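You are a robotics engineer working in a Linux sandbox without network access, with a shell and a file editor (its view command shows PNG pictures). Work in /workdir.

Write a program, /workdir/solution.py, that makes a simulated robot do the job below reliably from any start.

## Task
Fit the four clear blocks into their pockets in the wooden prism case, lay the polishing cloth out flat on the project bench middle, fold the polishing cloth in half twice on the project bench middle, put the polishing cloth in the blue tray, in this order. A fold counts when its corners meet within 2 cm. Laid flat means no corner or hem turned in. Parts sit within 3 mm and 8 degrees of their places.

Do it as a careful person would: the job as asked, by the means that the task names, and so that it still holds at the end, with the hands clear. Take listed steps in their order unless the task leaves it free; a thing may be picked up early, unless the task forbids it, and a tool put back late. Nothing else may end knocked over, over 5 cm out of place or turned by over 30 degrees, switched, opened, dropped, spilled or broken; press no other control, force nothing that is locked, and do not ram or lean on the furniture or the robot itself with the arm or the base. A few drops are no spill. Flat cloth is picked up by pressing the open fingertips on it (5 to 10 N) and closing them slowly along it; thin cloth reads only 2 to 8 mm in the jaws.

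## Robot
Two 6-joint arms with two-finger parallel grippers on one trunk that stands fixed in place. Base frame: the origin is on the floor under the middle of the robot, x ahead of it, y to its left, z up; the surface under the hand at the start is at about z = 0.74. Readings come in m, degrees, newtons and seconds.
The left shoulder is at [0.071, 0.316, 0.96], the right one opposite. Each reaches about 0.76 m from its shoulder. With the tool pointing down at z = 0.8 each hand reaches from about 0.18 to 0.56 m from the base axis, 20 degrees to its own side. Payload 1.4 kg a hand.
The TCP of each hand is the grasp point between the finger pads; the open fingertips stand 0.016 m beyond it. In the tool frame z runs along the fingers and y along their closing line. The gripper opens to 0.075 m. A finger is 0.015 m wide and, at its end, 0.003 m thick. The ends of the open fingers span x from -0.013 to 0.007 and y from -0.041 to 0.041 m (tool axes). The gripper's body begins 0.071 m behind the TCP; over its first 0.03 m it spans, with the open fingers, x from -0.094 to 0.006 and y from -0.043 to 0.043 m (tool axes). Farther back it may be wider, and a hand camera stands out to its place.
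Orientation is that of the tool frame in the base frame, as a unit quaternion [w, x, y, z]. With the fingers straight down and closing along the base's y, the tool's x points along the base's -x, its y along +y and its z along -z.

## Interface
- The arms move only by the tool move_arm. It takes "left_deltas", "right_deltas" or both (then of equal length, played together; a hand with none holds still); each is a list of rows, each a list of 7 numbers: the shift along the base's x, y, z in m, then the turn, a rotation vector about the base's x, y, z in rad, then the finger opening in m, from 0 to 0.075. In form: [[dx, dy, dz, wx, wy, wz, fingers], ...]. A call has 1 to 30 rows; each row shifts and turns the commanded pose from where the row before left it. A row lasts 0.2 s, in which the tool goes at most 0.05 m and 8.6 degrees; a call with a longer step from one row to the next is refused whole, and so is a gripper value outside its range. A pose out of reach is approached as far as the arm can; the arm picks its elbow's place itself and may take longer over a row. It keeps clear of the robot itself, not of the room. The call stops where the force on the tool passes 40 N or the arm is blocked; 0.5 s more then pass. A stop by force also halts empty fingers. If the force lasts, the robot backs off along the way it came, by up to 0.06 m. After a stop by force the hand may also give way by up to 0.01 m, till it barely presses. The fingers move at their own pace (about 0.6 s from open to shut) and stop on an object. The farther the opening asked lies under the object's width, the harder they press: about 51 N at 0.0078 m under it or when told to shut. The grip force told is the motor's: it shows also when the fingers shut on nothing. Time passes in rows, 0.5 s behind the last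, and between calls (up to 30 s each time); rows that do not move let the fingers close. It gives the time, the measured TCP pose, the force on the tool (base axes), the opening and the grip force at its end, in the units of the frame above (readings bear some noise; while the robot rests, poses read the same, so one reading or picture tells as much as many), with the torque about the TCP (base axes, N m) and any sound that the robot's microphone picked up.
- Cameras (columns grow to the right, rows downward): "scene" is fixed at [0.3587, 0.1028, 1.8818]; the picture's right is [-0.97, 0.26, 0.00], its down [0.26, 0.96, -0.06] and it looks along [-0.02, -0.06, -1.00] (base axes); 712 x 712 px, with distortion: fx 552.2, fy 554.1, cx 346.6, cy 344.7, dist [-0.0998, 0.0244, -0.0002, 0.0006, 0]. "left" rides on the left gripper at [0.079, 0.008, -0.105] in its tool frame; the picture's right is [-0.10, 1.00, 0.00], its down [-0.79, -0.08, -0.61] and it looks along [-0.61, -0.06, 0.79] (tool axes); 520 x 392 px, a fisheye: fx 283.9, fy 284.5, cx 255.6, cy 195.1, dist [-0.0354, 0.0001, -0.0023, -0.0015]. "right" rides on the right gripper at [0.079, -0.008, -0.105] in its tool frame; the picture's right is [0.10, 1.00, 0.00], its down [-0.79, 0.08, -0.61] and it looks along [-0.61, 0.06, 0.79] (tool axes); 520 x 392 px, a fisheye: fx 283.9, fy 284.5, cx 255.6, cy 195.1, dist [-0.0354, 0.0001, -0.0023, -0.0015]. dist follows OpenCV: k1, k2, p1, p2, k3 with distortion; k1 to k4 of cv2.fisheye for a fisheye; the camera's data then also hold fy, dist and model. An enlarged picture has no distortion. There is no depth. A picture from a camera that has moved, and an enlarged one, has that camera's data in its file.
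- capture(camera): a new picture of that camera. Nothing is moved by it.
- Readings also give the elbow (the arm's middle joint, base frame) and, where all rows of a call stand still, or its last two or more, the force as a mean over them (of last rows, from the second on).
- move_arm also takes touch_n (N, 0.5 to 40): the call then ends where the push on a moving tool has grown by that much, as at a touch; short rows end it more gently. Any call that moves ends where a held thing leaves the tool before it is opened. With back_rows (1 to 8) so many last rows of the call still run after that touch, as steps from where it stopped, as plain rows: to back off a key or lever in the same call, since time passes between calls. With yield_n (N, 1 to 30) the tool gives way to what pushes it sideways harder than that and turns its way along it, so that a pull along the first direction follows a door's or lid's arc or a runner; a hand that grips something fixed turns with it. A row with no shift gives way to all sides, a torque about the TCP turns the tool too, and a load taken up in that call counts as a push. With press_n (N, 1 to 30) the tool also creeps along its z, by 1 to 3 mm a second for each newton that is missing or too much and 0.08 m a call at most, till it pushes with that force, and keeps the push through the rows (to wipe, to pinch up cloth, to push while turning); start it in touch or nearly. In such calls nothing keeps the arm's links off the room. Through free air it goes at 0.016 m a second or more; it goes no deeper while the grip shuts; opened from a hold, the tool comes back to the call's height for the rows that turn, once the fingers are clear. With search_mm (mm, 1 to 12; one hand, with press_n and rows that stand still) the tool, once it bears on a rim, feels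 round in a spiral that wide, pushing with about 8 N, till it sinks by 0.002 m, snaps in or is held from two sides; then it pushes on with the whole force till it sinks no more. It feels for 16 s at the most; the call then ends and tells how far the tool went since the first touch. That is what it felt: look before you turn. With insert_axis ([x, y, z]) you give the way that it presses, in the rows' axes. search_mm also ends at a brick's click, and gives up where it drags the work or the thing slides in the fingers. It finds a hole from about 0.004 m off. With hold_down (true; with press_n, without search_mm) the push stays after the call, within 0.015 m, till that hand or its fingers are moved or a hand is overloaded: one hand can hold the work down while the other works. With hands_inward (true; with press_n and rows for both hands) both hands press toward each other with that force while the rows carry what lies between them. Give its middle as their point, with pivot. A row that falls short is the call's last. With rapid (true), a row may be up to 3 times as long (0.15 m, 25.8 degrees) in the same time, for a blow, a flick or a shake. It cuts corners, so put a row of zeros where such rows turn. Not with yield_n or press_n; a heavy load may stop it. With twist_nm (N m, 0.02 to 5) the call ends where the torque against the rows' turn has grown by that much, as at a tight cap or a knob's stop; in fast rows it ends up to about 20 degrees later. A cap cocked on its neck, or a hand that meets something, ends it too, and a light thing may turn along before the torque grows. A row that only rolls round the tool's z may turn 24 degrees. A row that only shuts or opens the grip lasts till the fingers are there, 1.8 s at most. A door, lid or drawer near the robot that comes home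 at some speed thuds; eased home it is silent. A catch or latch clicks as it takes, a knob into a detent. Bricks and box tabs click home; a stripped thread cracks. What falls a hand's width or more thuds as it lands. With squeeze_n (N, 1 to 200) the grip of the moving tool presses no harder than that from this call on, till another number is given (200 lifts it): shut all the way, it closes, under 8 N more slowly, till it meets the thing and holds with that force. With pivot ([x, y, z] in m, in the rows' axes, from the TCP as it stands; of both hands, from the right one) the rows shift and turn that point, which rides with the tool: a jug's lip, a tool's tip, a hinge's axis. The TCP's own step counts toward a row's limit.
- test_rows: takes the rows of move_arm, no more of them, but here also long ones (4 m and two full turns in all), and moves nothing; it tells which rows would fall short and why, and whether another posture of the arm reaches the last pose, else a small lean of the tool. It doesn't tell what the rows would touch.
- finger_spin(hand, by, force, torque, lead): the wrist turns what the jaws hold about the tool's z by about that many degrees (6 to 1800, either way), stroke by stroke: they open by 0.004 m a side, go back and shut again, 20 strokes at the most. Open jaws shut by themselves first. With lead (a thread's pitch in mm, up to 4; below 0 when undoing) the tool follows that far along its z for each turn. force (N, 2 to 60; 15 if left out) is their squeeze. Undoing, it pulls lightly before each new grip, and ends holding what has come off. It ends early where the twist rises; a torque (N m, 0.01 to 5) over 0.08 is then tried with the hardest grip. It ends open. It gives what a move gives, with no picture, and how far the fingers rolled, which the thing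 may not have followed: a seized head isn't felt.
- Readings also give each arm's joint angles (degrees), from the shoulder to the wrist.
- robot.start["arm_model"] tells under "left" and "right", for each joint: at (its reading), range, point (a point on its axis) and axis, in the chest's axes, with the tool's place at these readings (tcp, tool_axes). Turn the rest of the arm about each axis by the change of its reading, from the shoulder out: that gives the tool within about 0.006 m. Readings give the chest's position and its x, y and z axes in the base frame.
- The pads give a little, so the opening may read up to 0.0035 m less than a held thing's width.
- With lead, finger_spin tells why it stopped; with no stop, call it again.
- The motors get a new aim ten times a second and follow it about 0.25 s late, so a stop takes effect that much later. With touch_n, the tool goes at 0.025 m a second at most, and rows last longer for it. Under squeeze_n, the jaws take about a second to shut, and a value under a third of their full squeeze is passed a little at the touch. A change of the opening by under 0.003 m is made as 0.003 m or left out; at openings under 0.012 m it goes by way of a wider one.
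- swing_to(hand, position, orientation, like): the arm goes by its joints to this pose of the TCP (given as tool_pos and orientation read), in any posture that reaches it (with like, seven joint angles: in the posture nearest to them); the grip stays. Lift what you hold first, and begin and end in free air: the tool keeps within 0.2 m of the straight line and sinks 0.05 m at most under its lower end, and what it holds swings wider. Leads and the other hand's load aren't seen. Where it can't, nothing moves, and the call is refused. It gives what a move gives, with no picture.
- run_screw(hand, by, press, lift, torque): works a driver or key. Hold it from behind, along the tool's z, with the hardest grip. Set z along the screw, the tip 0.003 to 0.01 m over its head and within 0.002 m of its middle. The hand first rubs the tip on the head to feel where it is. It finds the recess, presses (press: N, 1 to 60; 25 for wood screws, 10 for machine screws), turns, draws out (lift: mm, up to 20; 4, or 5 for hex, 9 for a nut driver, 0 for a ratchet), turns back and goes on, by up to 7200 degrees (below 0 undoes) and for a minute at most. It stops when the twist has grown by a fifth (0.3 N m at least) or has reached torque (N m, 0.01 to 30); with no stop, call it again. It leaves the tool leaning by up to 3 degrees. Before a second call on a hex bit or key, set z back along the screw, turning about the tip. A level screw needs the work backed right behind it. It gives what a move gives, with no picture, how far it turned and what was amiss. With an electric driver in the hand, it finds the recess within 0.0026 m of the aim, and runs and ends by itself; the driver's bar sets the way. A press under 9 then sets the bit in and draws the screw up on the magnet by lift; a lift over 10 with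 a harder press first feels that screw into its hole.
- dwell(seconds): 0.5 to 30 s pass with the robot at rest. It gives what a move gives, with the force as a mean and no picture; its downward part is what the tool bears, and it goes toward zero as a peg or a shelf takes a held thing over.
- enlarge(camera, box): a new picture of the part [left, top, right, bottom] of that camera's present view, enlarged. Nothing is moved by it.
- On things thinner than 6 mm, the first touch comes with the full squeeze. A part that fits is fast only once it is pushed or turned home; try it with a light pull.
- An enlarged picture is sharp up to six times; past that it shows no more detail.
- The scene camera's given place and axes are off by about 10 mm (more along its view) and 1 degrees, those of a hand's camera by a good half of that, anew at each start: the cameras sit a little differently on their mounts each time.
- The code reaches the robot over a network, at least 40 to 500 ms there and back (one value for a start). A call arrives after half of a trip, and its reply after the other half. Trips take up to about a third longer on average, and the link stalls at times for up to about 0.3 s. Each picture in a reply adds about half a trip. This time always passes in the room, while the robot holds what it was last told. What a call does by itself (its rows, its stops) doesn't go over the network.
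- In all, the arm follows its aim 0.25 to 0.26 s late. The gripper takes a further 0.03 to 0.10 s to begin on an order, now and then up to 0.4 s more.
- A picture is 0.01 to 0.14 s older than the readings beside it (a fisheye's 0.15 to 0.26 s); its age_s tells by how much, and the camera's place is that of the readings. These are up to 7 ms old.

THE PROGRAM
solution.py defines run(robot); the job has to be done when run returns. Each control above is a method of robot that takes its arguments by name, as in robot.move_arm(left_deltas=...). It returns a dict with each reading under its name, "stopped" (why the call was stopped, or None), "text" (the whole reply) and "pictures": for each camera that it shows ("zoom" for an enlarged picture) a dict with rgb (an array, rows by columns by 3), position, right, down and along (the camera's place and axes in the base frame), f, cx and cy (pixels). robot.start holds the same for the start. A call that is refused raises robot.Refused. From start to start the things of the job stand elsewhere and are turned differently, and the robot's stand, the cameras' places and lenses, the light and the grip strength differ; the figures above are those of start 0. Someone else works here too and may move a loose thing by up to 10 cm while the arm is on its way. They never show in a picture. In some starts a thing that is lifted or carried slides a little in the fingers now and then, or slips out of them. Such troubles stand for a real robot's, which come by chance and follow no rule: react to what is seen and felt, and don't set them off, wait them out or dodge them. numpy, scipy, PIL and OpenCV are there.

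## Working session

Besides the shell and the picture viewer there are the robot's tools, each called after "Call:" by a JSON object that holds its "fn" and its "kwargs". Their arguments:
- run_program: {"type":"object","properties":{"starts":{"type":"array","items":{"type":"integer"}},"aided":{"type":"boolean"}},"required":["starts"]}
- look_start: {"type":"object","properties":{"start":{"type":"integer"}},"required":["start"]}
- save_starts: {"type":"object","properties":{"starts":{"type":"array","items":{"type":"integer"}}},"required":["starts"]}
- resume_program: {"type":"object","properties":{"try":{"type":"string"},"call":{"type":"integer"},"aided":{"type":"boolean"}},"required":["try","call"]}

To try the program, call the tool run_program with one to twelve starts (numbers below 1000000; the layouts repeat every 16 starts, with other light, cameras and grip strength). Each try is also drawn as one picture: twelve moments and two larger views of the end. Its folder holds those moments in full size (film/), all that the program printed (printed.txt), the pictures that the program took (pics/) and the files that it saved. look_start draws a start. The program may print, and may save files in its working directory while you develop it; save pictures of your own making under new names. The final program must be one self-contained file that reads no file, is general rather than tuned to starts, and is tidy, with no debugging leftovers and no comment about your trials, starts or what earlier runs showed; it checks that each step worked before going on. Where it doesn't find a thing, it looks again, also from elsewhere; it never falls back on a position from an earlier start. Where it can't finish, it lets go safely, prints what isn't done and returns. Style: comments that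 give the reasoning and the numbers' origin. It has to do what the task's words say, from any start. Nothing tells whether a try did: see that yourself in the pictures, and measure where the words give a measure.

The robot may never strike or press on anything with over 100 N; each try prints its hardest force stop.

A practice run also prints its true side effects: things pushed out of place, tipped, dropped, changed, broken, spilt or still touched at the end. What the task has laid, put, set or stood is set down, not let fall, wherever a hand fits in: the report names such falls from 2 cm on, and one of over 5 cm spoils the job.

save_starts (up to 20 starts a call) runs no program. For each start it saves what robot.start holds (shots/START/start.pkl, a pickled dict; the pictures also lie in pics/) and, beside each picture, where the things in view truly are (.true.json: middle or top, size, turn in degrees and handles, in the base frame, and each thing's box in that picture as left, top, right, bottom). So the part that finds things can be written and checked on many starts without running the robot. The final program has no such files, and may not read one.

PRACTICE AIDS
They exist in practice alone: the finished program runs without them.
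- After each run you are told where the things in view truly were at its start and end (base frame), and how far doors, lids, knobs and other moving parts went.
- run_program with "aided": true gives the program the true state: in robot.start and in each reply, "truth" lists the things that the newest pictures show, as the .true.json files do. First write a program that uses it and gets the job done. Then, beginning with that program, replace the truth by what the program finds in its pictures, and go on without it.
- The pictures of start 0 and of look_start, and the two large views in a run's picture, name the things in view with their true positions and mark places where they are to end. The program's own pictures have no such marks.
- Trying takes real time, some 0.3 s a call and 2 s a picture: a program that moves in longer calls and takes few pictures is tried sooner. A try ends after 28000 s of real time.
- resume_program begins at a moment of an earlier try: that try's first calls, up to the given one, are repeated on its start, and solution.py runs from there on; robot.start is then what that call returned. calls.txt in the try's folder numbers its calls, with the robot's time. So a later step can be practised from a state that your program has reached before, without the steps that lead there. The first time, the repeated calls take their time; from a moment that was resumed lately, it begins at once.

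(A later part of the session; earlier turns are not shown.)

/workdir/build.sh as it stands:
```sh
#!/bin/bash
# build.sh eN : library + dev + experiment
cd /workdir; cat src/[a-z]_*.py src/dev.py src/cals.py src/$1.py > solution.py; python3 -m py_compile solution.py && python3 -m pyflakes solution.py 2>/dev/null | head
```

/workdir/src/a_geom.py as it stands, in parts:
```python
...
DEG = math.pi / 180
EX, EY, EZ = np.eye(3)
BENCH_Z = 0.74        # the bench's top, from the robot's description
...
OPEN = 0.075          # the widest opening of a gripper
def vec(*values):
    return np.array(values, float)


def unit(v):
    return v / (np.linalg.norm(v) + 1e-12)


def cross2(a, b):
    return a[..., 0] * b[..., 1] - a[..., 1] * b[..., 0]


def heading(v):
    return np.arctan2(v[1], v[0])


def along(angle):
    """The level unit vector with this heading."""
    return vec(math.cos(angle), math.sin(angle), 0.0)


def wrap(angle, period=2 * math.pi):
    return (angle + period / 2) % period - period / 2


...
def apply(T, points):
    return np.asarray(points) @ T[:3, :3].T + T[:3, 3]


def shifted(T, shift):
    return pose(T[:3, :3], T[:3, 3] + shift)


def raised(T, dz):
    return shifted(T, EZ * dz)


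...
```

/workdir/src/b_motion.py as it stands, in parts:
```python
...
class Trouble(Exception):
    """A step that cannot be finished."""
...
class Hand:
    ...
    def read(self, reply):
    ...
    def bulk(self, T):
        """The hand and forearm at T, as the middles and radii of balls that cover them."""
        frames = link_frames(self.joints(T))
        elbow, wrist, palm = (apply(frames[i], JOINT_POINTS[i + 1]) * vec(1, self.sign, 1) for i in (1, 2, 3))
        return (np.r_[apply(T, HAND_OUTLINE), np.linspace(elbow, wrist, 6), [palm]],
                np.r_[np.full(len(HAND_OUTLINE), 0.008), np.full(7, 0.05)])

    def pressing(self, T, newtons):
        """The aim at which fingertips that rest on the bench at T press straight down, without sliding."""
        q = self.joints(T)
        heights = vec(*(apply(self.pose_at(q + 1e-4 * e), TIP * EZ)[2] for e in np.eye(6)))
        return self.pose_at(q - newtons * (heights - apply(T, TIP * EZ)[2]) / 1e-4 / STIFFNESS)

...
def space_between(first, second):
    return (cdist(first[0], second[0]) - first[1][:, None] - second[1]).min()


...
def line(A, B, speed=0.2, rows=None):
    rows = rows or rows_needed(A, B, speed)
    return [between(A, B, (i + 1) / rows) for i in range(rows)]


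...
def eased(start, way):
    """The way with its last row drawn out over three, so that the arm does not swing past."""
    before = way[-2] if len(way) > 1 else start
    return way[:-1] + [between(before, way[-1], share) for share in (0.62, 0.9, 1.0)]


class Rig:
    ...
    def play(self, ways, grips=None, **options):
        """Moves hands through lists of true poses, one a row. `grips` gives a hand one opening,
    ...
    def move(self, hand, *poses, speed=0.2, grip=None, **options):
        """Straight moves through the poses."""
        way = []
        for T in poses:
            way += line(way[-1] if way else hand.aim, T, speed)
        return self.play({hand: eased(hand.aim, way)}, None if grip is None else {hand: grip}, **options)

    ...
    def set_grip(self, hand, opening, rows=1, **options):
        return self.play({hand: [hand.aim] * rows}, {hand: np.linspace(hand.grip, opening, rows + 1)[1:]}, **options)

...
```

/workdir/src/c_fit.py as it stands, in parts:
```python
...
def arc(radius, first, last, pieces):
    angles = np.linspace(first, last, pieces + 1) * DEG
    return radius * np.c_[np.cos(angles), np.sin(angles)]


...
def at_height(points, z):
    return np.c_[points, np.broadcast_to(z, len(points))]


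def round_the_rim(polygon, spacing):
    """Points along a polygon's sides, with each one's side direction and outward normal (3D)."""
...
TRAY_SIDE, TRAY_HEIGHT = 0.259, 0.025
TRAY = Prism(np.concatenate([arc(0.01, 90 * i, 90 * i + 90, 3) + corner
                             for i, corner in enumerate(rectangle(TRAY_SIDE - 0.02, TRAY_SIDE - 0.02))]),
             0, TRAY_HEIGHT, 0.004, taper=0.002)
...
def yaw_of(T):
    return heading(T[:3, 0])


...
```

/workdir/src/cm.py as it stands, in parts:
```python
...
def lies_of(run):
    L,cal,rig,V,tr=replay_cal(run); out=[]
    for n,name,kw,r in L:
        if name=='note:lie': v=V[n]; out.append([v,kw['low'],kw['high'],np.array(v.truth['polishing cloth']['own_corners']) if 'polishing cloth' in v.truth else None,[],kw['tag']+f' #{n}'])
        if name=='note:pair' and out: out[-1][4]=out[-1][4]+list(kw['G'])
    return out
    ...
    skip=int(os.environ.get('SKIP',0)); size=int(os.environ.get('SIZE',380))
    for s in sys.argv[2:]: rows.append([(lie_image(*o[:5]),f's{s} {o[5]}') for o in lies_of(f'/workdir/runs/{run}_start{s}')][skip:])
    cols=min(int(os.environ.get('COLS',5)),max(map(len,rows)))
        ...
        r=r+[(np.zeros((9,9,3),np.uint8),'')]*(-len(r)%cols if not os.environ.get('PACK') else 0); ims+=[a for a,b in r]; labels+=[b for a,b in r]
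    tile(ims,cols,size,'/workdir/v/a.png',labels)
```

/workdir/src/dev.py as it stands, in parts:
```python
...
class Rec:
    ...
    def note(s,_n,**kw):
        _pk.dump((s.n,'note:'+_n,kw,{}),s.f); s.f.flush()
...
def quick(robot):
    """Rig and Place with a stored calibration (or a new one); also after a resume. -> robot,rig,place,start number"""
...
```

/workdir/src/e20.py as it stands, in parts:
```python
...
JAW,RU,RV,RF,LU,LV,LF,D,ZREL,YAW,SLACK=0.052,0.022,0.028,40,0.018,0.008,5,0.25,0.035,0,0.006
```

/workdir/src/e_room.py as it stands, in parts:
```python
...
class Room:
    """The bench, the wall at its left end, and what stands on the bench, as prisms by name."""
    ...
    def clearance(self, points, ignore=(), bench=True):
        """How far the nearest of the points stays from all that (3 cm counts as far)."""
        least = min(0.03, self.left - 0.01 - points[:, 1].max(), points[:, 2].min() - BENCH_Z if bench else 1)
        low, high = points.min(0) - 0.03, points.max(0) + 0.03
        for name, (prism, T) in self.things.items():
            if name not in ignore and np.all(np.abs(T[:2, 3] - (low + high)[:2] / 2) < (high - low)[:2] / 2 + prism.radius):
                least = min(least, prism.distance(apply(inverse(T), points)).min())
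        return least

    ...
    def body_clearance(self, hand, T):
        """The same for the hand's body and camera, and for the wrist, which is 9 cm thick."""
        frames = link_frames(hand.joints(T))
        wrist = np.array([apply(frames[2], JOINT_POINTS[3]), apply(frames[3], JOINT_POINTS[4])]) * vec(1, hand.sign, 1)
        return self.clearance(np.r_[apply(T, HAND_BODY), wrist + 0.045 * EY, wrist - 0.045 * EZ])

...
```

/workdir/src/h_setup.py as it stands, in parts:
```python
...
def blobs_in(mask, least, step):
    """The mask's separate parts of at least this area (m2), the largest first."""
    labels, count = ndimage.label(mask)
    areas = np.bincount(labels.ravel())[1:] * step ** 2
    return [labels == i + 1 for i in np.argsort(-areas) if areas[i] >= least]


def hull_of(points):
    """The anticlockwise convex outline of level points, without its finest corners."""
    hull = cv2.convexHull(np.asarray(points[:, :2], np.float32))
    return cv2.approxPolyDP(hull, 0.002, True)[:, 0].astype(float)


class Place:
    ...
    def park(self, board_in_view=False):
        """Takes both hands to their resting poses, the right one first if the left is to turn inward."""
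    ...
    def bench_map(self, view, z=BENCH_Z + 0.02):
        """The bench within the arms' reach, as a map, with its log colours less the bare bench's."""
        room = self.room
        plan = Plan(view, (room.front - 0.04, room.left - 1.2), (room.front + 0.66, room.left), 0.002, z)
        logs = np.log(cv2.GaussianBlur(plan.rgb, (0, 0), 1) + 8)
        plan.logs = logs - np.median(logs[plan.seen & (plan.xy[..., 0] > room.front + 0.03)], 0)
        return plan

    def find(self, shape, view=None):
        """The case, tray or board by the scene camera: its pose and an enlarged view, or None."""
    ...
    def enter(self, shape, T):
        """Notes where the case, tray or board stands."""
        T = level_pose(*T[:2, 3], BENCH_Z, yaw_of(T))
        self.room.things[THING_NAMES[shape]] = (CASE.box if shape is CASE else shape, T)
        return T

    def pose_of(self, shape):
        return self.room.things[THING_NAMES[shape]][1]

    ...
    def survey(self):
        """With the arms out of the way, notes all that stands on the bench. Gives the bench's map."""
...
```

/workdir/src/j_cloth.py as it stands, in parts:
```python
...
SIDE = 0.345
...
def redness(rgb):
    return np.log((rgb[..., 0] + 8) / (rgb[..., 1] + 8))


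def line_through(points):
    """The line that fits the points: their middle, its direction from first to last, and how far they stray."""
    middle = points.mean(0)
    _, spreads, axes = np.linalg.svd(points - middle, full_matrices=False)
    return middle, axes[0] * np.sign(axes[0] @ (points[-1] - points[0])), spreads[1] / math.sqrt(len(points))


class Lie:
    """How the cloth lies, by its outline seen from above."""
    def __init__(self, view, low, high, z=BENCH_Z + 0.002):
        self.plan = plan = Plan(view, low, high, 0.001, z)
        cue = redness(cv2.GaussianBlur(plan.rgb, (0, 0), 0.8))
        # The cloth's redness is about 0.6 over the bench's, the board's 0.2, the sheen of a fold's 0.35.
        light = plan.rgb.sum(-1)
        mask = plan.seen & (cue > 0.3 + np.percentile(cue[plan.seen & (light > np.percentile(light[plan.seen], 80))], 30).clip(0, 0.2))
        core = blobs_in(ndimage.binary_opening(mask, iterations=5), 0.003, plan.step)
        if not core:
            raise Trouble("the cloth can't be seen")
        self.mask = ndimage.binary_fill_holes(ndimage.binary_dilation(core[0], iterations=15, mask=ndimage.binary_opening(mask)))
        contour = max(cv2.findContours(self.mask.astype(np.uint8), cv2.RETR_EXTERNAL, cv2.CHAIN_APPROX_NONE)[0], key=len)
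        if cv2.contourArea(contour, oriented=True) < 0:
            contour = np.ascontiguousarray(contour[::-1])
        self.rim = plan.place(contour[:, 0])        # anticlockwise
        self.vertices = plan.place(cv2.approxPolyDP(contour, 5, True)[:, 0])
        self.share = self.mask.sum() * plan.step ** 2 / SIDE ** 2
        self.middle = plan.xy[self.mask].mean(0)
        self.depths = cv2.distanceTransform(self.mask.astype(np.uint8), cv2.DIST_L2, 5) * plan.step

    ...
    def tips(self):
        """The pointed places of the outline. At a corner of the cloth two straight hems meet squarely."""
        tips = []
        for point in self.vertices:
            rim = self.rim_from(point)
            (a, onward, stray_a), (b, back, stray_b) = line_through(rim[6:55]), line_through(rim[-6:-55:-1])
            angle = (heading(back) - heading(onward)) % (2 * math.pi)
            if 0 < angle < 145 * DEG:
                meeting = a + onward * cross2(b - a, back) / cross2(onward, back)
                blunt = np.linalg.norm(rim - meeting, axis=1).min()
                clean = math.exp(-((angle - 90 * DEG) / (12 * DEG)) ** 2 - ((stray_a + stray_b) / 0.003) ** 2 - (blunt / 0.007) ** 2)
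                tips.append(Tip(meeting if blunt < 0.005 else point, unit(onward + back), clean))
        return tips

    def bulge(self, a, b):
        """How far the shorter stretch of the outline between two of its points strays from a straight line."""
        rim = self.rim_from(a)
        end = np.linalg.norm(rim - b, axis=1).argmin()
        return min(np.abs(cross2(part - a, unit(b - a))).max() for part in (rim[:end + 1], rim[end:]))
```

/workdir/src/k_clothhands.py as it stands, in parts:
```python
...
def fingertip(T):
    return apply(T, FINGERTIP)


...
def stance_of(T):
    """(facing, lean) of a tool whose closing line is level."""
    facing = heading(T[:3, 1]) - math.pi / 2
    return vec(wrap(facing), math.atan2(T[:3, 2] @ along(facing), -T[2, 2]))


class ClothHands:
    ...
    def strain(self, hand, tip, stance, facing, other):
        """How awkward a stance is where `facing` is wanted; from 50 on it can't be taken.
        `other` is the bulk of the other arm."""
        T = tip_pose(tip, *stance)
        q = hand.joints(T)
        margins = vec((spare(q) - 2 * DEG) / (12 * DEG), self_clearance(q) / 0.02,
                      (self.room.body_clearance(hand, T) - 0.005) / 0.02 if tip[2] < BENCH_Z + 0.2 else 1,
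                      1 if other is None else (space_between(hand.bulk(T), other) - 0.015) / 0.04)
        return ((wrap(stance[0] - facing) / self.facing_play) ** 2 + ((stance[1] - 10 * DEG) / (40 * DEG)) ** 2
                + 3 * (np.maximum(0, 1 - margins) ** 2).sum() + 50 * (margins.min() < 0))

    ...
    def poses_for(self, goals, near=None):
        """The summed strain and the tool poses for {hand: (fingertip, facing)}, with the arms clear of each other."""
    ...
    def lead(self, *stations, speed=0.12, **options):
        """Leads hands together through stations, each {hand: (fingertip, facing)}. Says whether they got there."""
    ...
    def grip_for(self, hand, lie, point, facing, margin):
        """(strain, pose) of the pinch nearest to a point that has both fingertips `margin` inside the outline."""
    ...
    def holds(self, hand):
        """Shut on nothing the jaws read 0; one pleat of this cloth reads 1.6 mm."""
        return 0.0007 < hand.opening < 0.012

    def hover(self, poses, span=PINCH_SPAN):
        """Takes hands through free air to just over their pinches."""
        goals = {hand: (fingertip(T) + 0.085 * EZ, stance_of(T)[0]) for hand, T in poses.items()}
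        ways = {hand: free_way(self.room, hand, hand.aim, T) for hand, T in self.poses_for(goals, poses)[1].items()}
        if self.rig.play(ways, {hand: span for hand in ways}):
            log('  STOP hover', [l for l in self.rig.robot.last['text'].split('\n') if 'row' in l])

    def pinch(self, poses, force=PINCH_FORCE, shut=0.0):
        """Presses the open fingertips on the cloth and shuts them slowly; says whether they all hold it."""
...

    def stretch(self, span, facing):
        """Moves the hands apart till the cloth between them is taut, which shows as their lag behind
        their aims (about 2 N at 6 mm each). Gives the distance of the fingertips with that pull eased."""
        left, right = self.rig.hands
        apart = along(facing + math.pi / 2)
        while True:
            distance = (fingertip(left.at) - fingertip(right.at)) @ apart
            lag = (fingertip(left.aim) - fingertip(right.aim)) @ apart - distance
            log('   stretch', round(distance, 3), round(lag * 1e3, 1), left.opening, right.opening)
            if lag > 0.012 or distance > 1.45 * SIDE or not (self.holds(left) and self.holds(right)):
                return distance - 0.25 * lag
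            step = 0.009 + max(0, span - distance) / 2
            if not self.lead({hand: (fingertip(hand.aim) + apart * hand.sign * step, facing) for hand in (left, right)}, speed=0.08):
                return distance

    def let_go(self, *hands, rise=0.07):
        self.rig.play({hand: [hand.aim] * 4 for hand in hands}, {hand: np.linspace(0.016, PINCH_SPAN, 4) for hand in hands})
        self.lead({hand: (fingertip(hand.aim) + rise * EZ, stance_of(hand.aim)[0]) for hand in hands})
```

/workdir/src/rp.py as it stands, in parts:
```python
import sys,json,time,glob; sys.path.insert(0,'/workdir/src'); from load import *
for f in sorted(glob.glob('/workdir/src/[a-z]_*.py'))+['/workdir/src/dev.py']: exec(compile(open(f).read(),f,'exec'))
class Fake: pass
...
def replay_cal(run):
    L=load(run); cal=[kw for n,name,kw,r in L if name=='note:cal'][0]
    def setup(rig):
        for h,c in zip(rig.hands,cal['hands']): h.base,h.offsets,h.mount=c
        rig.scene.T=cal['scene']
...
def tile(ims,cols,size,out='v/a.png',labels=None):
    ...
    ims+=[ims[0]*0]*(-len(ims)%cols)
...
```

```bash
cd /workdir && python3 - <<'E'
p='src/j_cloth.py'; s=open(p).read()
s=s.replace("clean = math.exp(-((angle - 90 * DEG) / (12 * DEG)) ** 2 - ((stray_a + stray_b) / 0.003) ** 2 - (blunt / 0.007) ** 2)",
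"clean = math.exp(-((angle - 90 * DEG) / (22 * DEG)) ** 2 - ((stray_a + stray_b) / 0.005) ** 2 - (blunt / 0.011) ** 2)")
s+='''
    def quadrangle(self):
        """The four corners (anticlockwise) at which lines along the outline's sides meet, and how far
        that figure and the outline are apart at the worst place."""
        corners = cv2.boxPoints(cv2.minAreaRect(self.rim.astype(np.float32))).astype(float)
        corners = corners[::int(np.sign(cross2(corners[1] - corners[0], corners[2] - corners[1])))]
        for _ in range(3):
            lines = []
            for a, b in zip(corners, np.roll(corners, -1, 0)):
                nearest = cdist(np.linspace(a, b, 41)[4:-4], self.rim).argmin(1)
                lines.append(line_through(self.rim[nearest])[:2])
            corners = np.array([p + u * cross2(q - p, v) / (cross2(u, v) + 1e-9) for (p, u), (q, v) in zip(lines[-1:] + lines, lines)])
        apart = cdist(np.linspace(corners, np.roll(corners, -1, 0), 100).reshape(-1, 2), self.rim)
        return corners, max(apart.min(0).max(), apart.min(1).max())


def side_lengths(corners):
    return np.linalg.norm(np.roll(corners, -1, 0) - corners, axis=1)


def halving_line(corners, direction):
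    """The middles of the two opposite sides whose connection runs most nearly in this direction."""
    middles = at_height((corners + np.roll(corners, -1, 0)) / 2, BENCH_Z)
    first = max(range(4), key=lambda i: unit(middles[i - 2] - middles[i]) @ along(direction))
    return middles[first], middles[first - 2]
'''
open(p,'w').write(s)
p='src/k_clothhands.py'; s=open(p).read()
s=s.replace("return 0.0007 < hand.opening < 0.012","return hand.opening > 0.0007")
s=s.replace("(self.room.body_clearance(hand, T) - 0.005) / 0.02 if tip[2] < BENCH_Z + 0.2 else 1,","(self.room.body_clearance(hand, T) - 0.005) / 0.02,")
open(p,'w').write(s)
p='src/e_room.py'; s=open(p).read()
s=s.replace("""        least = min(0.03, self.left - 0.01 - points[:, 1].max(), points[:, 2].min() - BENCH_Z if bench else 1)
""","""        shelf = np.maximum(self.front + 0.48 - points[:, 0], BENCH_Z + 0.51 - points[:, 2]).min()
        least = min(0.03, shelf, self.left - 0.01 - points[:, 1].max(), points[:, 2].min() - BENCH_Z if bench else 1)
""")
open(p,'w').write(s)
E
cat > src/l_clothjob.py <<'E'


# ---------------------------------------------------------------------------
# The cloth: laying it out, folding it, and putting it away
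# ---------------------------------------------------------------------------

LANE = SIDE + 0.045     # the width of bench that laying out needs
HANG = 0.39             # fingertips this high lift a cloth held by its hem clear of the bench


class ClothJob(ClothHands):
    def __init__(self, place):
        super().__init__(place)
        self.left, self.right = self.rig.hands
        self.near = max(0.26, self.room.front + 0.03)       # the near hem's place: no nearer can the hands pinch
        self.lane = None
        self.tray_home = None
        self.let_go_at = []     # (place, worth as a corner) where the hands last held the cloth
        self.trail = None       # the direction in which it trailed from there
        self.missed = []

    def look(self):
        """How the cloth lies, by an enlarged picture with the arms out of the way."""
        for board_in_view in (False, False, True):
            self.place.park(board_in_view)
            plan = self.place.bench_map(self.rig.look())
            for blob in blobs_in(ndimage.binary_opening(plan.logs[..., 0] - plan.logs[..., 1] > 0.33, iterations=3), 0.004, plan.step)[:1]:
                outline = hull_of(plan.xy[blob])
                surround = (outline[:, None] + arc(0.035, 0, 315, 7)).reshape(-1, 2)
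                lie = Lie(self.rig.look(None, at_height(surround, BENCH_Z)), surround.min(0) - 0.015, surround.max(0) + 0.015)
                self.rig.robot.note('lie', tag=self.tag, low=surround.min(0), high=surround.max(0)); truth_log(self.rig, self.tag, lie)
                return lie
        raise Trouble("the cloth can't be seen")

    def slide_tray(self, shift):
        """Takes the tray by the middle of its right wall and slides it along the bench."""
        rig, hand, T = self.rig, self.right, self.place.pose_of(TRAY)
        yaw = wrap(yaw_of(T), math.pi / 2)
        wall = T[:3, 3] + along(yaw - math.pi / 2) * (TRAY_SIDE / 2 - 0.002) + 0.011 * EZ
        self.facing_play = 3 * DEG
        self.hover(self.poses_for({hand: (wall, yaw)})[1], 0.035)
        self.lead({hand: (wall, yaw)}, speed=0.08)
        rig.set_grip(hand, 0, rows=5); log('   tray grip', hand.opening, hand.force)
        self.lead({hand: (wall + shift, yaw)}, speed=0.08)
        self.let_go(hand)
        self.place.park()
        found = self.place.find(TRAY)
        self.place.enter(TRAY, found[0] if found else shifted(T, shift))

    def make_room(self):
        """Chooses a lane over the bench's middle, between the tray and the things to its left.
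        Where that is too narrow the tray is slid aside for the time being."""
        room = self.room
        self.place.survey()
        room.things.pop("cloth", None)
        outlines = {name: apply(T, at_height(round_the_rim(prism.outline, 0.01)[0], 0)) for name, (prism, T) in room.things.items()}
        right = outlines.pop("tray")[:, 1].max()
        points = np.concatenate(list(outlines.values()))
        left = points[points[:, 0] < self.near + SIDE + 0.04, 1].min(initial=room.left)
        middle = room.left - 0.59
        self.lane = min(max(middle, right + LANE / 2), middle + 0.045, left - LANE / 2)
        log('lane', self.lane, 'middle', middle, 'left', left, 'right', right)
        if right > self.lane - LANE / 2 + 0.006:
            if self.tray_home is None:
                self.tray_home = self.place.pose_of(TRAY)[:3, 3]
            self.slide_tray(EY * (self.lane - LANE / 2 - right - 0.01))

    # Laying out. Hung from two points and drawn over the bench, a cloth trails its true corners last,
    # and they lie open. Hung from two neighbouring corners, it comes down flat.

    def choose_tips(self, lie):
        """The two tips that are likeliest to be neighbouring corners: their worth, the facing across
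        the line between them, and the poses for pinching them."""
        rated = []
        for tip in lie.tips():
            held = [worth for place, worth in self.let_go_at if np.linalg.norm(place - tip.place) < 0.07]
            worth = min([tip.clean] + held)
            score = 2 * worth - sum(np.linalg.norm(place - tip.place) < 0.03 for place in self.missed)
            if self.trail is not None:
                behind = lie.rim @ self.trail
                score += 0.8 * ((tip.place @ self.trail - behind.min()) / np.ptp(behind)) ** 2
            rated.append((tip.place, worth, score, bool(held) and worth < 0.3))
        options = []
        for (a, worth_a, score_a, stale_a), (b, worth_b, score_b, stale_b) in itertools.permutations(rated, 2):
            distance, facing = np.linalg.norm(b - a), wrap(heading(b - a) - math.pi / 2)
            if 0.15 < distance < 0.43 and abs(facing) < 100 * DEG:
                score = score_a + score_b - 3 * (stale_a and stale_b) + 2 * math.exp(-((distance - SIDE) / 0.1) ** 2)
                if lie.share > 0.3:
                    score += math.exp(-(lie.bulge(a, b) / 0.03) ** 2) + 0.4 * ((lie.middle - a) @ along(facing)[:2] < 0)
                options.append((score, (a, b), (worth_a, worth_b), facing))
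        best = (-3,)
        self.facing_play = 30 * DEG
        for score, places, worths, facing in sorted(options, key=lambda option: -option[0]):
            if score < best[0]:
                break
            grips = {hand: self.grip_for(hand, lie, place, facing, 0.008) for hand, place in zip((self.right, self.left), places)}
            score -= 0.15 * sum(strain for strain, _ in grips.values())
            poses = {hand: T for hand, (_, T) in grips.items()}
            if score > best[0] and space_between(*(hand.bulk(T) for hand, T in poses.items())) > 0.015:
                best = (score, dict(zip(grips, worths)), facing, poses)
        log(' tips', [(r[0].round(3).tolist(), round(r[1], 2), round(r[2], 2), r[3]) for r in rated])
        if len(best) == 1:
            raise Trouble("no two corners of the cloth can be reached")
        log(' pair', round(best[0], 2), [fingertip(T)[:2] for T in best[3].values()], round(best[2] / DEG))
        return best[1:]

    def rehang(self, lie):
        """One round of laying out."""
        worths, facing, poses = self.choose_tips(lie)
        self.rig.robot.note('pair', G=list(poses.values()))
        hands, tips = list(poses), {hand: fingertip(T) for hand, T in poses.items()}
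        self.hover(poses)
        if not self.pinch(poses):
            self.missed += [tips[hand][:2] for hand in hands if not self.holds(hand)]
            self.let_go(*hands); log(' missed')
            return
        # A pinched hem that is turned over stays turned in, so the hands draw the cloth the way it leaves them.
        away = (lie.middle - tips[self.right][:2]) @ along(facing)[:2] < 0 if lie.share > 0.3 else FIRST_AWAY
        way = 1 if away else -1
        twist = {hand: wrap(stance_of(T)[0] - facing) for hand, T in poses.items()}

        def station(x, z, span):
            return {hand: (vec(x, self.lane + hand.sign * span / 2, BENCH_Z + z), twist[hand]) for hand in hands}

        span = np.linalg.norm(tips[self.left] - tips[self.right])
        self.lead({hand: (tips[hand] + 0.08 * EZ - 0.03 * way * along(facing), facing + twist[hand]) for hand in hands},
                  station(0.33 if away else 0.45, HANG, span - 0.02), speed=0.16)
        span = self.stretch(span)
        first, last = (0.215, self.near + SIDE - 0.012) if away else (self.near + SIDE + 0.025, self.near + 0.012)
        if away and lie.share < 0.3:
            last -= 0.05
        self.lead(station(first, HANG - 0.015, span), station(first, 0.35, span), station(first + 0.065 * way, 0.315, span),
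                  station(last - 0.02 * way, 0.02, min(span, SIDE - 0.02)), station(last, 0.004, min(span, SIDE - 0.02)))
        log(' laid', 'away' if away else 'toward', round(span, 3), [hand.opening for hand in hands])
        self.let_go_at = [(fingertip(hand.at)[:2], worths[hand]) for hand in hands]
        self.trail, self.missed = vec(-way, 0), []
        self.let_go(*hands)

    def lay_out(self):
        """Gives the corners of the cloth once it lies flat."""
        for attempt in range(9):
            self.tag = f'r{attempt}'
            lie = self.look()
            corners, flaw = lie.quadrangle()
            if flaw < 0.014 and side_lengths(corners).min() > SIDE - 0.014:
                return corners
            self.rehang(lie)
        raise Trouble("the cloth won't lie flat")

    # Folding. The hands pinch both ends of the line to be folded, lift it till the halves hang
    # side by side, and draw these out on the bench.

    def fold(self, ends, length, inset, jaws, turns, plies, to, direction):
        hands = (self.right, self.left)
        middle, angle = (ends[0] + ends[1]) / 2, heading(ends[1] - ends[0])
        span = np.linalg.norm(ends[1] - ends[0]) - 2 * inset

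        def station(point, z, angle):
            return {hand: (point + EZ * z + along(angle) * hand.sign * span / 2, angle + turned) for hand, turned in zip(hands, turns)}

        self.facing_play = 8 * DEG
        strain, poses = self.poses_for(station(middle, 0, angle)); log(' fold strain', strain, angle / DEG, span)
        self.rig.robot.note('pair', G=list(poses.values()))
        self.hover(poses, jaws)
        for attempt in range(5):
            self.pinch(poses, 8.5)
            poses = {hand: T for hand, T in poses.items() if not plies[0] < hand.opening < plies[1]}
            if not poses or attempt == 4:
                break
            self.rig.play({hand: line(hand.aim, raised(T, 0.004), rows=2) + [raised(T, 0.004)] * 4 + line(raised(T, 0.004), raised(T, 0.03), rows=2)
                           for hand, T in poses.items()}, {hand: np.r_[0, 0, np.linspace(0.016, jaws, 4), jaws, jaws] for hand in poses})
        self.facing_play = 20 * DEG
        hang, onward = length / 2 - jaws / 2, along(direction + math.pi / 2)
        end = to + onward * (length / 4 - jaws / 2 + 0.005)
        if plies[0] > 0.002:
            self.lead(station(middle, 0.06, angle)); self.rig.look(self.right); self.rig.look(self.left)
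        self.lead(station(middle, hang + 0.03, angle)); self.rig.look(self.right); truth_log(self.rig, 'hang')
        self.lead(station(end - onward * (hang * 1.25 + 0.05), hang + 0.035, direction), station(end - onward * hang * 1.25, hang - 0.003, direction),
                  station(end - onward * 0.02, 0.02, direction), station(end, 0.007, direction))
        self.let_go(*hands)

    def fold_twice(self, corners):
        y = min(self.lane, max(self.lane - 0.03, 0.12))
        to = vec(max(0.42, self.room.front + 0.21), y, BENCH_Z)
        self.fold(halving_line(corners, 90 * DEG), SIDE, 0.012, JAW1, (0, 0), (0.0007, 0.005), to, 17 * DEG)
        self.tag = 'fold1'
        corners, flaw = self.look().quadrangle()
        self.fold(halving_line(corners, 107 * DEG), SIDE, 0.017, JAW2, (0, math.pi), (0.00215, 0.005), to - 0.03 * EX, 105 * DEG)
        self.tag = 'fold2'
        return self.look().quadrangle()[0]

    # Putting away

    def hand_for(self, *goals):
        """The hand that takes these (fingertip, facing) with the least strain."""
        return min(self.rig.hands, key=lambda hand: sum(self.poses_for({hand: goal})[0] for goal in goals))

    def shove(self, start, facing, end, turned):
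        """Slides and turns the folded cloth under the open fingertips; its plies hold to each other better than to the bench."""
        self.facing_play = 5 * DEG
        hand, facing = min(itertools.product(self.rig.hands, facing + vec(-135, -90, -45, 0, 45) * DEG),
                           key=lambda option: sum(self.poses_for({option[0]: goal})[0] for goal in ((start, option[1]), (end, option[1] + turned))))
        poses = [self.poses_for({hand: (start, facing)})[1]]
        count = int(max(abs(turned) / (4.5 * DEG), np.linalg.norm(end - start) / 0.012)) + 1
        for share in np.arange(1, count + 1) / count:
            poses.append(self.poses_for({hand: (start + (end - start) * share, facing + turned * share)}, poses[-1])[1])
        self.hover(poses[0], OPEN)
        way = [raised(step[hand], 0.004) for step in poses]
        self.rig.move(hand, raised(way[0], 0.012), speed=0.1)
        pressed = [hand.pressing(T, 7) for T in way]
        self.rig.play({hand: line(hand.aim, way[0], rows=2) + line(way[0], pressed[0], rows=3) + pressed[1:] + pressed[-1:]
                       + line(way[-1], raised(way[-1], 0.05), rows=4)})
        log(' shove', hand.side, facing / DEG, turned / DEG)

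    def put_away(self, corners):
        if self.tray_home is not None and np.linalg.norm(self.tray_home - self.place.pose_of(TRAY)[:3, 3]) > 0.03:
            self.slide_tray(self.tray_home - self.place.pose_of(TRAY)[:3, 3])
        T = self.place.pose_of(TRAY)
        tray, yaw = T[:3, 3], wrap(yaw_of(T), math.pi / 2)
        inward = along(yaw - math.pi / 2)
        back, crease = halving_line(corners, 195 * DEG)
        for _ in range(2):
            askew = wrap(heading(inward) - heading(crease - back))
            if abs(askew) < 20 * DEG:
                break
            self.shove((back + crease) / 2, 0.0, tray - inward * 0.27, 1.15 * askew)
            self.tag = 'shoved'
            back, crease = halving_line(self.look().quadrangle()[0], heading(crease - back) + 0.9 * askew)
        self.facing_play = 8 * DEG
        tip, facing, end = crease + unit(back - crease) * 0.012, heading(crease - back) + math.pi / 2, tray + inward * 0.078
        hand = self.hand_for((tip, facing), (end, yaw))
        poses = self.poses_for({hand: (tip, facing)})[1]
        self.rig.robot.note('pair', G=list(poses.values()))
        self.hover(poses, 0.036)
        self.pinch(poses)
        self.facing_play = 12 * DEG
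        self.lead(*({hand: (point + EZ * z, yaw)} for point, z in ((tray - inward * 0.145, 0.05), (tray - inward * 0.08, 0.05), (tray, 0.035),
                                                                  (end, 0.02), (end, 0.008))), speed=0.08)
        self.let_go(hand)
        self.tag = 'tray'
        self.look()
E
python3 - <<'E'
p='/workdir/src/k_clothhands.py'; s=open(p).read()
a=s.index("    def stretch(self"); b=s.index("    def let_go(self")
s=s[:a]+'''    def stretch(self, span):
        """Moves the hands apart along y till the cloth between them is taut, which shows as their lag behind
        their aims (about 2 N at 6 mm each). Gives the distance of the fingertips with that pull eased."""
        left, right = self.rig.hands
        while True:
            distance = (fingertip(left.at) - fingertip(right.at))[1]
            lag = (fingertip(left.aim) - fingertip(right.aim))[1] - distance
            if lag > 0.012 or distance > 1.4 * SIDE or not (self.holds(left) and self.holds(right)):
                return distance - 0.25 * lag
            step = 0.009 + max(0, span - distance) / 2
            if not self.lead({hand: (fingertip(hand.aim) + EY * hand.sign * step, stance_of(hand.aim)[0]) for hand in (left, right)}, speed=0.08):
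                return distance

'''+s[b:]
open(p,'w').write(s)
p='/workdir/src/dev.py'; s=open(p).read()
s+='''def truth_log(rig,tag,lie=None):
    t=rig.robot.truth.get('polishing cloth')
    extra=''
    if lie is not None:
        q,flaw=lie.quadrangle(); extra=f'share {lie.share:.2f} quad {(side_lengths(q)*1e3).round()} flaw {flaw*1e3:.0f}'
    if t:
        C=np.array(t['own_corners']); D=cdist(C,C)*1e3
        extra+=f" open {t['lies_open']} top {t['top_z']} mid {C.mean(0)[:2].round(3)} d01,23,12,03,02,13 {np.array([D[0,1],D[2,3],D[1,2],D[0,3],D[0,2],D[1,3]]).round()}"
        if tag in('hang','fold2','tray','shoved'): extra+=f' C {((C-C.mean(0))*1e3).round().astype(int).tolist()}'
    log(rig.robot.n,'==',tag,extra,[h.opening for h in rig.hands] if tag=='hang' else '')
'''
open(p,'w').write(s)
E
cat > src/e26.py <<'E'
def run(robot):
    global FIRST_AWAY,JAW1,JAW2
    robot,rig,place,s=quick(robot); job=ClothJob(place)
    k=int(abs(robot.start['pictures']['scene']['position'][0])*1e4)
    FIRST_AWAY=k%2==0; JAW1=0.043; JAW2=[0.054,0.06][k//2%2]; log('variant',FIRST_AWAY,JAW2)
    try:
        job.make_room()
        job.put_away(job.fold_twice(job.lay_out()))
    except Exception:
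        import traceback; log(traceback.format_exc())
    log('end',robot.n,_tm.time()-robot.t0)
E
./build.sh e26; cd src; cat > t41.py <<'E'
from cm import *
import builtins
log=print
run='012'
for s in (0,1,2,3,9,10):
    L,cal,rig,V,tr=replay_cal(f'/workdir/runs/{run}_start{s}')
    class P: pass
    p=P(); p.rig=rig; p.room=Room(cal['front'],cal['left']); job=ClothJob(p)
    for v,low,high,C,G,tag in lies_of(f'/workdir/runs/{run}_start{s}')[:4]:
        lie=Lie(v,low,high); q,flaw=lie.quadrangle(); t=time.time()
        print(s,tag,round(lie.share,2),side_lengths(q).round(3),round(flaw,3),'true',C[:,:2].round(2).tolist())
        job.let_go_at=[(lie.rim[np.argmin(lie.rim[:,0]+k*lie.rim[:,1])],0) for k in (1,-1)] if tag[:2]!='r0' else []; job.trail=vec(1,0) if tag[:2]!='r0' else None
        try: job.choose_tips(lie)
        except Trouble as e: print(e)
E
python3 t41.py | grep -v tips | cut -c1-200
```

```text
0 r0 #10 0.15 [0.107 0.287 0.069 0.202] 0.03 true [[0.44, 0.18], [0.48, 0.1], [0.44, -0.08], [0.41, 0.12]]
0 r1 #37 0.45 [0.393 0.338 0.289 0.048] 0.035 true [[0.27, 0.29], [0.49, 0.14], [0.26, -0.04], [0.45, 0.11]]
0 r2 #58 0.75 [0.288 0.363 0.267 0.294] 0.026 true [[0.52, 0.24], [0.29, 0.22], [0.31, -0.04], [0.53, -0.1]]
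0 r3 #79 0.99 [0.346 0.335 0.348 0.347] 0.011 true [[0.64, 0.25], [0.31, 0.27], [0.29, -0.07], [0.63, -0.08]]
1 r0 #10 0.15 [0.132 0.293 0.06  0.189] 0.025 true [[0.34, 0.28], [0.38, 0.2], [0.34, 0.02], [0.31, 0.22]]
1 r1 #39 0.45 [0.111 0.351 0.219 0.345] 0.02 true [[0.21, 0.44], [0.42, 0.37], [0.33, 0.03], [0.24, 0.19]]
1 r2 #63 0.85 [0.331 0.309 0.348 0.283] 0.011 true [[0.5, 0.44], [0.28, 0.39], [0.27, 0.07], [0.54, 0.09]]
1 r3 #87 0.76 [0.266 0.359 0.255 0.333] 0.012 true [[0.28, 0.38], [0.45, 0.37], [0.46, 0.03], [0.28, 0.07]]
2 r0 #10 0.15 [0.113 0.289 0.066 0.197] 0.029 true [[0.38, 0.33], [0.43, 0.25], [0.38, 0.07], [0.36, 0.27]]
2 r1 #38 0.3 [0.375 0.229 0.131 0.153] 0.031 true [[0.24, 0.39], [0.36, 0.36], [0.24, 0.09], [0.35, 0.28]]
2 r2 #63 0.31 [0.277 0.109 0.141 0.365] 0.028 true [[0.28, 0.4], [0.38, 0.34], [0.21, 0.11], [0.4, 0.26]]
2 r3 #88 0.37 [0.374 0.263 0.117 0.178] 0.015 true [[0.25, 0.41], [0.39, 0.34], [0.22, 0.09], [0.4, 0.25]]
3 r0 #10 0.16 [0.135 0.299 0.058 0.2  ] 0.03 true [[0.34, 0.28], [0.38, 0.2], [0.34, 0.02], [0.31, 0.22]]
3 r1 #36 0.35 [0.167 0.177 0.216 0.37 ] 0.036 true [[0.24, 0.4], [0.4, 0.34], [0.25, 0.08], [0.26, 0.23]]
3 r2 #62 0.55 [0.19  0.272 0.253 0.335] 0.024 true [[0.5, 0.32], [0.27, 0.37], [0.26, 0.06], [0.37, 0.12]]
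3 r3 #81 0.55 [0.185 0.275 0.256 0.33 ] 0.024 true [[0.49, 0.31], [0.27, 0.37], [0.26, 0.06], [0.38, 0.12]]
9 r0 #10 0.15 [0.098 0.279 0.077 0.2  ] 0.029 true [[0.34, 0.33], [0.38, 0.25], [0.34, 0.07], [0.31, 0.27]]
9 r1 #40 0.49 [0.077 0.332 0.291 0.364] 0.021 true [[0.22, 0.4], [0.47, 0.3], [0.25, 0.07], [0.41, 0.22]]
9 r2 #65 0.41 [0.268 0.271 0.155 0.221] 0.029 true [[0.51, 0.36], [0.27, 0.37], [0.24, 0.06], [0.49, 0.02]]
9 r3 #91 0.57 [0.308 0.335 0.272 0.166] 0.015 true [[0.52, 0.21], [0.41, 0.4], [0.3, 0.27], [0.24, 0.05]]
10 r0 #10 0.1 [0.101 0.151 0.066 0.202] 0.03 true [[0.44, 0.18], [0.48, 0.1], [0.42, -0.06], [0.41, 0.12]]
no two corners of the cloth can be reached
10 r1 #34 0.48 [0.302 0.234 0.147 0.324] 0.033 true [[0.23, 0.25], [0.55, 0.18], [0.43, 0.02], [0.25, 0.14]]
10 r2 #58 0.73 [0.332 0.253 0.34  0.264] 0.019 true [[0.3, 0.28], [0.3, -0.03], [0.53, -0.03], [0.5, 0.3]]
10 r3 #80 0.79 [0.34  0.293 0.342 0.264] 0.018 true [[0.5, 0.31], [0.55, -0.02], [0.31, -0.02], [0.28, 0.27]]
```

```bash
cd /workdir/src && cut -c1-260 log.txt | head -60
```

```text
 tips [([0.467, -0.093], 0.02, 0.04, False), ([0.486, -0.09], 0.0, 0.0, False), ([0.494, 0.002], 0.0, 0.0, False), ([0.509, 0.098], 0.01, 0.02, False), ([0.487, 0.181], 0.24, 0.48, False), ([0.478, 0.183], 0.06, 0.12, False), ([0.432, 0.172], 0.0, 0.0, False),
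 pair 1.74 [array([ 0.471, -0.063]), array([0.4766, 0.1528])] -4
 tips [([0.293, -0.068], 0, np.float64(0.02), True), ([0.499, 0.144], 0.86, np.float64(2.53), False), ([0.33, 0.317], 0, np.float64(0.08), True), ([0.305, 0.322], 0, np.float64(0.04), True), ([0.294, 0.322], 0, np.float64(0.02), True), ([0.254, 0.262], 0, np.f
 pair 5.17 [array([ 0.291, -0.03 ]), array([0.473 , 0.1295])] -44
 tips [([0.279, -0.06], 0, np.float64(0.01), True), ([0.535, -0.103], 0.93, np.float64(2.64), False), ([0.534, 0.223], 0.03, np.float64(0.82), False), ([0.527, 0.238], 0.6, np.float64(1.93), False), ([0.257, 0.213], 0, np.float64(0.0), True), ([0.268, -0.053],
 pair 7.86 [array([ 0.5273, -0.0734]), array([0.5153, 0.2081])] 1
 tips [([0.636, -0.077], 0.95, np.float64(2.6), False), ([0.657, 0.245], 0.25, np.float64(1.29), False), ([0.652, 0.253], 0.57, np.float64(1.93), False), ([0.316, 0.272], 0, np.float64(0.0), True), ([0.298, -0.067], 0, np.float64(0.0), True)]
 pair 7.75 [array([ 0.6299, -0.047 ]), array([0.644, 0.225])] -3
 tips [([0.37, 0.01], 0.0, 0.0, False), ([0.373, 0.204], 0.0, 0.0, False), ([0.368, 0.286], 0.02, 0.04, False), ([0.347, 0.286], 0.0, 0.0, False), ([0.335, 0.278], 0.03, 0.07, False), ([0.333, 0.274], 0.0, 0.01, False), ([0.307, 0.215], 0.04, 0.09, False), ([0
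 pair 1.34 [array([0.356, 0.04 ]), array([0.3642, 0.254 ])] -4
 tips [([0.323, 0.038], 0, np.float64(0.27), True), ([0.412, 0.37], 0.79, np.float64(2.39), False), ([0.239, 0.428], 0, np.float64(0.03), True), ([0.209, 0.444], 0, np.float64(0.0), True), ([0.209, 0.33], 0.0, np.float64(0.0), False), ([0.215, 0.166], 0.0, np.
 pair 5.97 [array([0.3227, 0.0695]), array([0.3961, 0.3441])] -15
 tips [([0.223, 0.066], 0, np.float64(0.0), True), ([0.532, 0.087], 0.93, np.float64(2.67), False), ([0.492, 0.435], 0.96, np.float64(2.53), False), ([0.218, 0.394], 0, np.float64(0.0), True), ([0.225, 0.095], 0, np.float64(0.0), True)]
 pair 8.44 [array([0.5178, 0.1153]), array([0.4879, 0.403 ])] 7
 tips [([0.479, 0.03], 0.91, np.float64(2.53), False), ([0.489, 0.386], 0.84, np.float64(2.44), False), ([0.235, 0.386], 0, np.float64(0.0), True), ([0.224, 0.063], 0, np.float64(0.0), True), ([0.23, 0.056], 0, np.float64(0.0), True)]
 pair 8.24 [array([0.4733, 0.0604]), array([0.4792, 0.356 ])] -2
 tips [([0.411, 0.06], 0.06, 0.11, False), ([0.434, 0.064], 0.0, 0.0, False), ([0.437, 0.257], 0.01, 0.03, False), ([0.433, 0.334], 0.16, 0.32, False), ([0.419, 0.334], 0.0, 0.01, False), ([0.389, 0.325], 0.37, 0.74, False), ([0.392, 0.325], 0.46, 0.93, False)
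 pair 2.11 [array([0.413, 0.09 ]), array([0.4056, 0.2992])] 4
 tips [([0.265, 0.082], 0, np.float64(0.05), True), ([0.269, 0.08], 0, np.float64(0.06), True), ([0.384, 0.282], 0.0, np.float64(0.78), False), ([0.357, 0.365], 0.39, np.float64(1.32), False), ([0.283, 0.414], 0, np.float64(0.11), True), ([0.228, 0.407], 0, np
 pair 3.4 [array([0.2555, 0.1099]), array([0.3428, 0.3392])] -21
 tips [([0.229, 0.08], 0, np.float64(0.01), True), ([0.418, 0.271], 0.2, np.float64(1.2), False), ([0.309, 0.399], 0, np.float64(0.18), True), ([0.255, 0.391], 0, np.float64(0.04), True), ([0.246, 0.384], 0, np.float64(0.02), True), ([0.21, 0.094], 0, np.float
 pair 3.38 [array([0.241, 0.108]), array([0.3945, 0.2549])] -45
 tips [([0.258, 0.072], 0, np.float64(0.04), True), ([0.411, 0.223], 0.0, np.float64(0.73), False), ([0.422, 0.261], 0.11, np.float64(1.02), False), ([0.387, 0.345], 0.04, np.float64(0.64), False), ([0.245, 0.43], 0, np.float64(0.02), True), ([0.21, 0.398], 0,
 pair 2.99 [array([0.252, 0.098]), array([0.3962, 0.2494])] -41
 tips [([0.349, 0.0], 0.0, 0.0, False), ([0.369, 0.008], 0.01, 0.02, False), ([0.379, 0.171], 0.06, 0.12, False), ([0.372, 0.198], 0.09, 0.18, False), ([0.375, 0.277], 0.18, 0.37, False), ([0.341, 0.284], 0.03, 0.05, False), ([0.337, 0.278], 0.05, 0.11, False)
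 pair 1.8 [array([0.349, 0.03 ]), array([0.3452, 0.2457])] 4
 tips [([0.276, 0.069], 0, np.float64(0.13), True), ([0.317, 0.124], 0.0, np.float64(0.31), False), ([0.391, 0.319], 0.33, np.float64(1.47), False), ([0.389, 0.338], 0.74, np.float64(2.26), False), ([0.28, 0.385], 0, np.float64(0.14), True), ([0.281, 0.386], 0
 pair 4.73 [array([0.274, 0.103]), array([0.371 , 0.3119])] -23
 tips [([0.223, 0.055], 0, np.float64(0.0), True), ([0.251, 0.036], 0, np.float64(0.02), True), ([0.398, 0.063], 0.22, np.float64(0.82), False), ([0.484, 0.321], 0.89, np.float64(2.57), False), ([0.218, 0.344], 0, np.float64(0.0), True), ([0.211, 0.076], 0, np
 pair 5.88 [array([0.398 , 0.0891]), array([0.4677, 0.2973])] -18
 tips [([0.208, 0.051], 0, np.float64(0.0), True), ([0.258, 0.042], 0, np.float64(0.03), True), ([0.397, 0.062], 0.26, np.float64(0.91), False), ([0.481, 0.313], 0.52, np.float64(1.84), False), ([0.472, 0.326], 0.06, np.float64(0.86), False), ([0.215, 0.343], 
 pair 5.13 [array([0.3866, 0.0895]), array([0.463, 0.293])] -19
 tips [([0.332, 0.086], 0.02, 0.03, False), ([0.353, 0.086], 0.0, 0.0, False), ([0.366, 0.096], 0.08, 0.17, False), ([0.373, 0.265], 0.01, 0.02, False), ([0.371, 0.335], 0.0, 0.0, False), ([0.343, 0.348], 0.0, 0.0, False), ([0.333, 0.346], 0.14, 0.28, False), 
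 pair 1.29 [array([0.342, 0.096]), array([0.345 , 0.3183])] 8
 tips [([0.265, 0.042], 0, np.float64(0.04), True), ([0.456, 0.309], 0.79, np.float64(2.4), False), ([0.246, 0.433], 0, np.float64(0.02), True), ([0.243, 0.435], 0, np.float64(0.02), True), ([0.216, 0.426], 0, np.float64(0.0), True), ([0.208, 0.407], 0, np.flo
 pair 5.25 [array([0.2726, 0.0742]), array([0.4318, 0.2909])] -36
 tips [([0.456, 0.028], 0.99, np.float64(2.78), False), ([0.456, 0.121], 0.0, np.float64(0.8), False), ([0.352, 0.268], 0.08, np.float64(0.42), False), ([0.276, 0.268], 0, np.float64(0.06), True), ([0.219, 0.223], 0, np.float64(0.0), True), ([0.221, 0.052], 0,
 pair 4.88 [array([0.456 , 0.0542]), array([0.2962, 0.268 ])] 37
 tips [([0.231, 0.053], 0, np.float64(0.01), True), ([0.505, 0.22], 0.85, np.float64(2.49), False), ([0.372, 0.43], 0.01, np.float64(0.26), False), ([0.348, 0.435], 0.02, np.float64(0.21), False), ([0.215, 0.352], 0, np.float64(0.0), True), ([0.206, 0.324], 0,
 pair 5.68 [array([0.251, 0.077]), array([0.475 , 0.2135])] -59
 tips [([0.41, -0.021], 0.01, 0.01, False), ([0.427, -0.005], 0.0, 0.0, False), ([0.478, 0.024], 0.05, 0.1, False), ([0.482, 0.03], 0.0, 0.0, False), ([0.484, 0.05], 0.0, 0.0, False), ([0.491, 0.074], 0.01, 0.01, False), ([0.49, 0.08], 0.0, 0.0, False), ([0.49
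 tips [([0.236, 0.254], 0, np.float64(0.0), True), ([0.258, 0.115], 0.01, np.float64(0.03), False), ([0.312, 0.011], 0, np.float64(0.04), True), ([0.317, 0.007], 0, np.float64(0.05), True), ([0.471, 0.04], 0.02, np.float64(0.48), False), ([0.559, 0.178], 0.66,
 pair 4.59 [array([0.5269, 0.1814]), array([0.2987, 0.2606])] 70
 tips [([0.26, -0.039], 0, np.float64(0.0), True), ([0.533, -0.024], 0.98, np.float64(2.76), False), ([0.508, 0.302], 0.94, np.float64(2.54), False), ([0.25, 0.273], 0, np.float64(0.0), True), ([0.255, 0.251], 0, np.float64(0.0), True)]
 pair 7.99 [array([0.5154, 0.0023]), array([0.5018, 0.2722])] 4
 tips [([0.275, -0.048], 0, np.float64(0.0), True), ([0.541, -0.024], 0.29, np.float64(1.32), False), ([0.547, -0.018], 0.11, np.float64(1.01), False), ([0.52, 0.29], 0.01, np.float64(0.66), False), ([0.513, 0.298], 0.23, np.float64(1.08), False), ([0.51, 0.29
 pair 5.55 [array([0.5349, 0.0042]), array([0.5051, 0.2724])] 5
```

```bash
cd /workdir/src && cat > t42.py <<'E'
from cm import *
ims=[]
for s,i in ((10,0),(10,1),(9,0),(3,0)):
    v,low,high,C,G,tag=lies_of(f'/workdir/runs/012_start{s}')[i]
    lie=Lie(v,low-.02,high+.02); p=lie.plan; cue=redness(cv2.GaussianBlur(p.rgb,(0,0),.8)); light=p.rgb.sum(-1)
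    print(s,np.percentile(cue[p.seen&(light>np.percentile(light[p.seen],80))],30),np.percentile(cue[lie.mask],[2,10,50,90]))
    im=p.rgb.astype(np.uint8).copy(); im[lie.mask^ndimage.binary_erosion(lie.mask)]=(0,255,0)
    ims+= [im,np.repeat(np.clip(cue*300,0,255).astype(np.uint8)[...,None],3,2)]
tile(ims,4,400,'/workdir/v/a.png')
E
python3 t42.py
```

```text
10 0.056940295 [0.364  0.3934 0.4978 0.5511]
10 0.047033064 [0.4011 0.477  0.5042 0.5272]
9 -0.0013223147 [0.2988 0.3389 0.4377 0.5035]
3 0.057167813 [0.3526 0.392  0.4957 0.5625]
```

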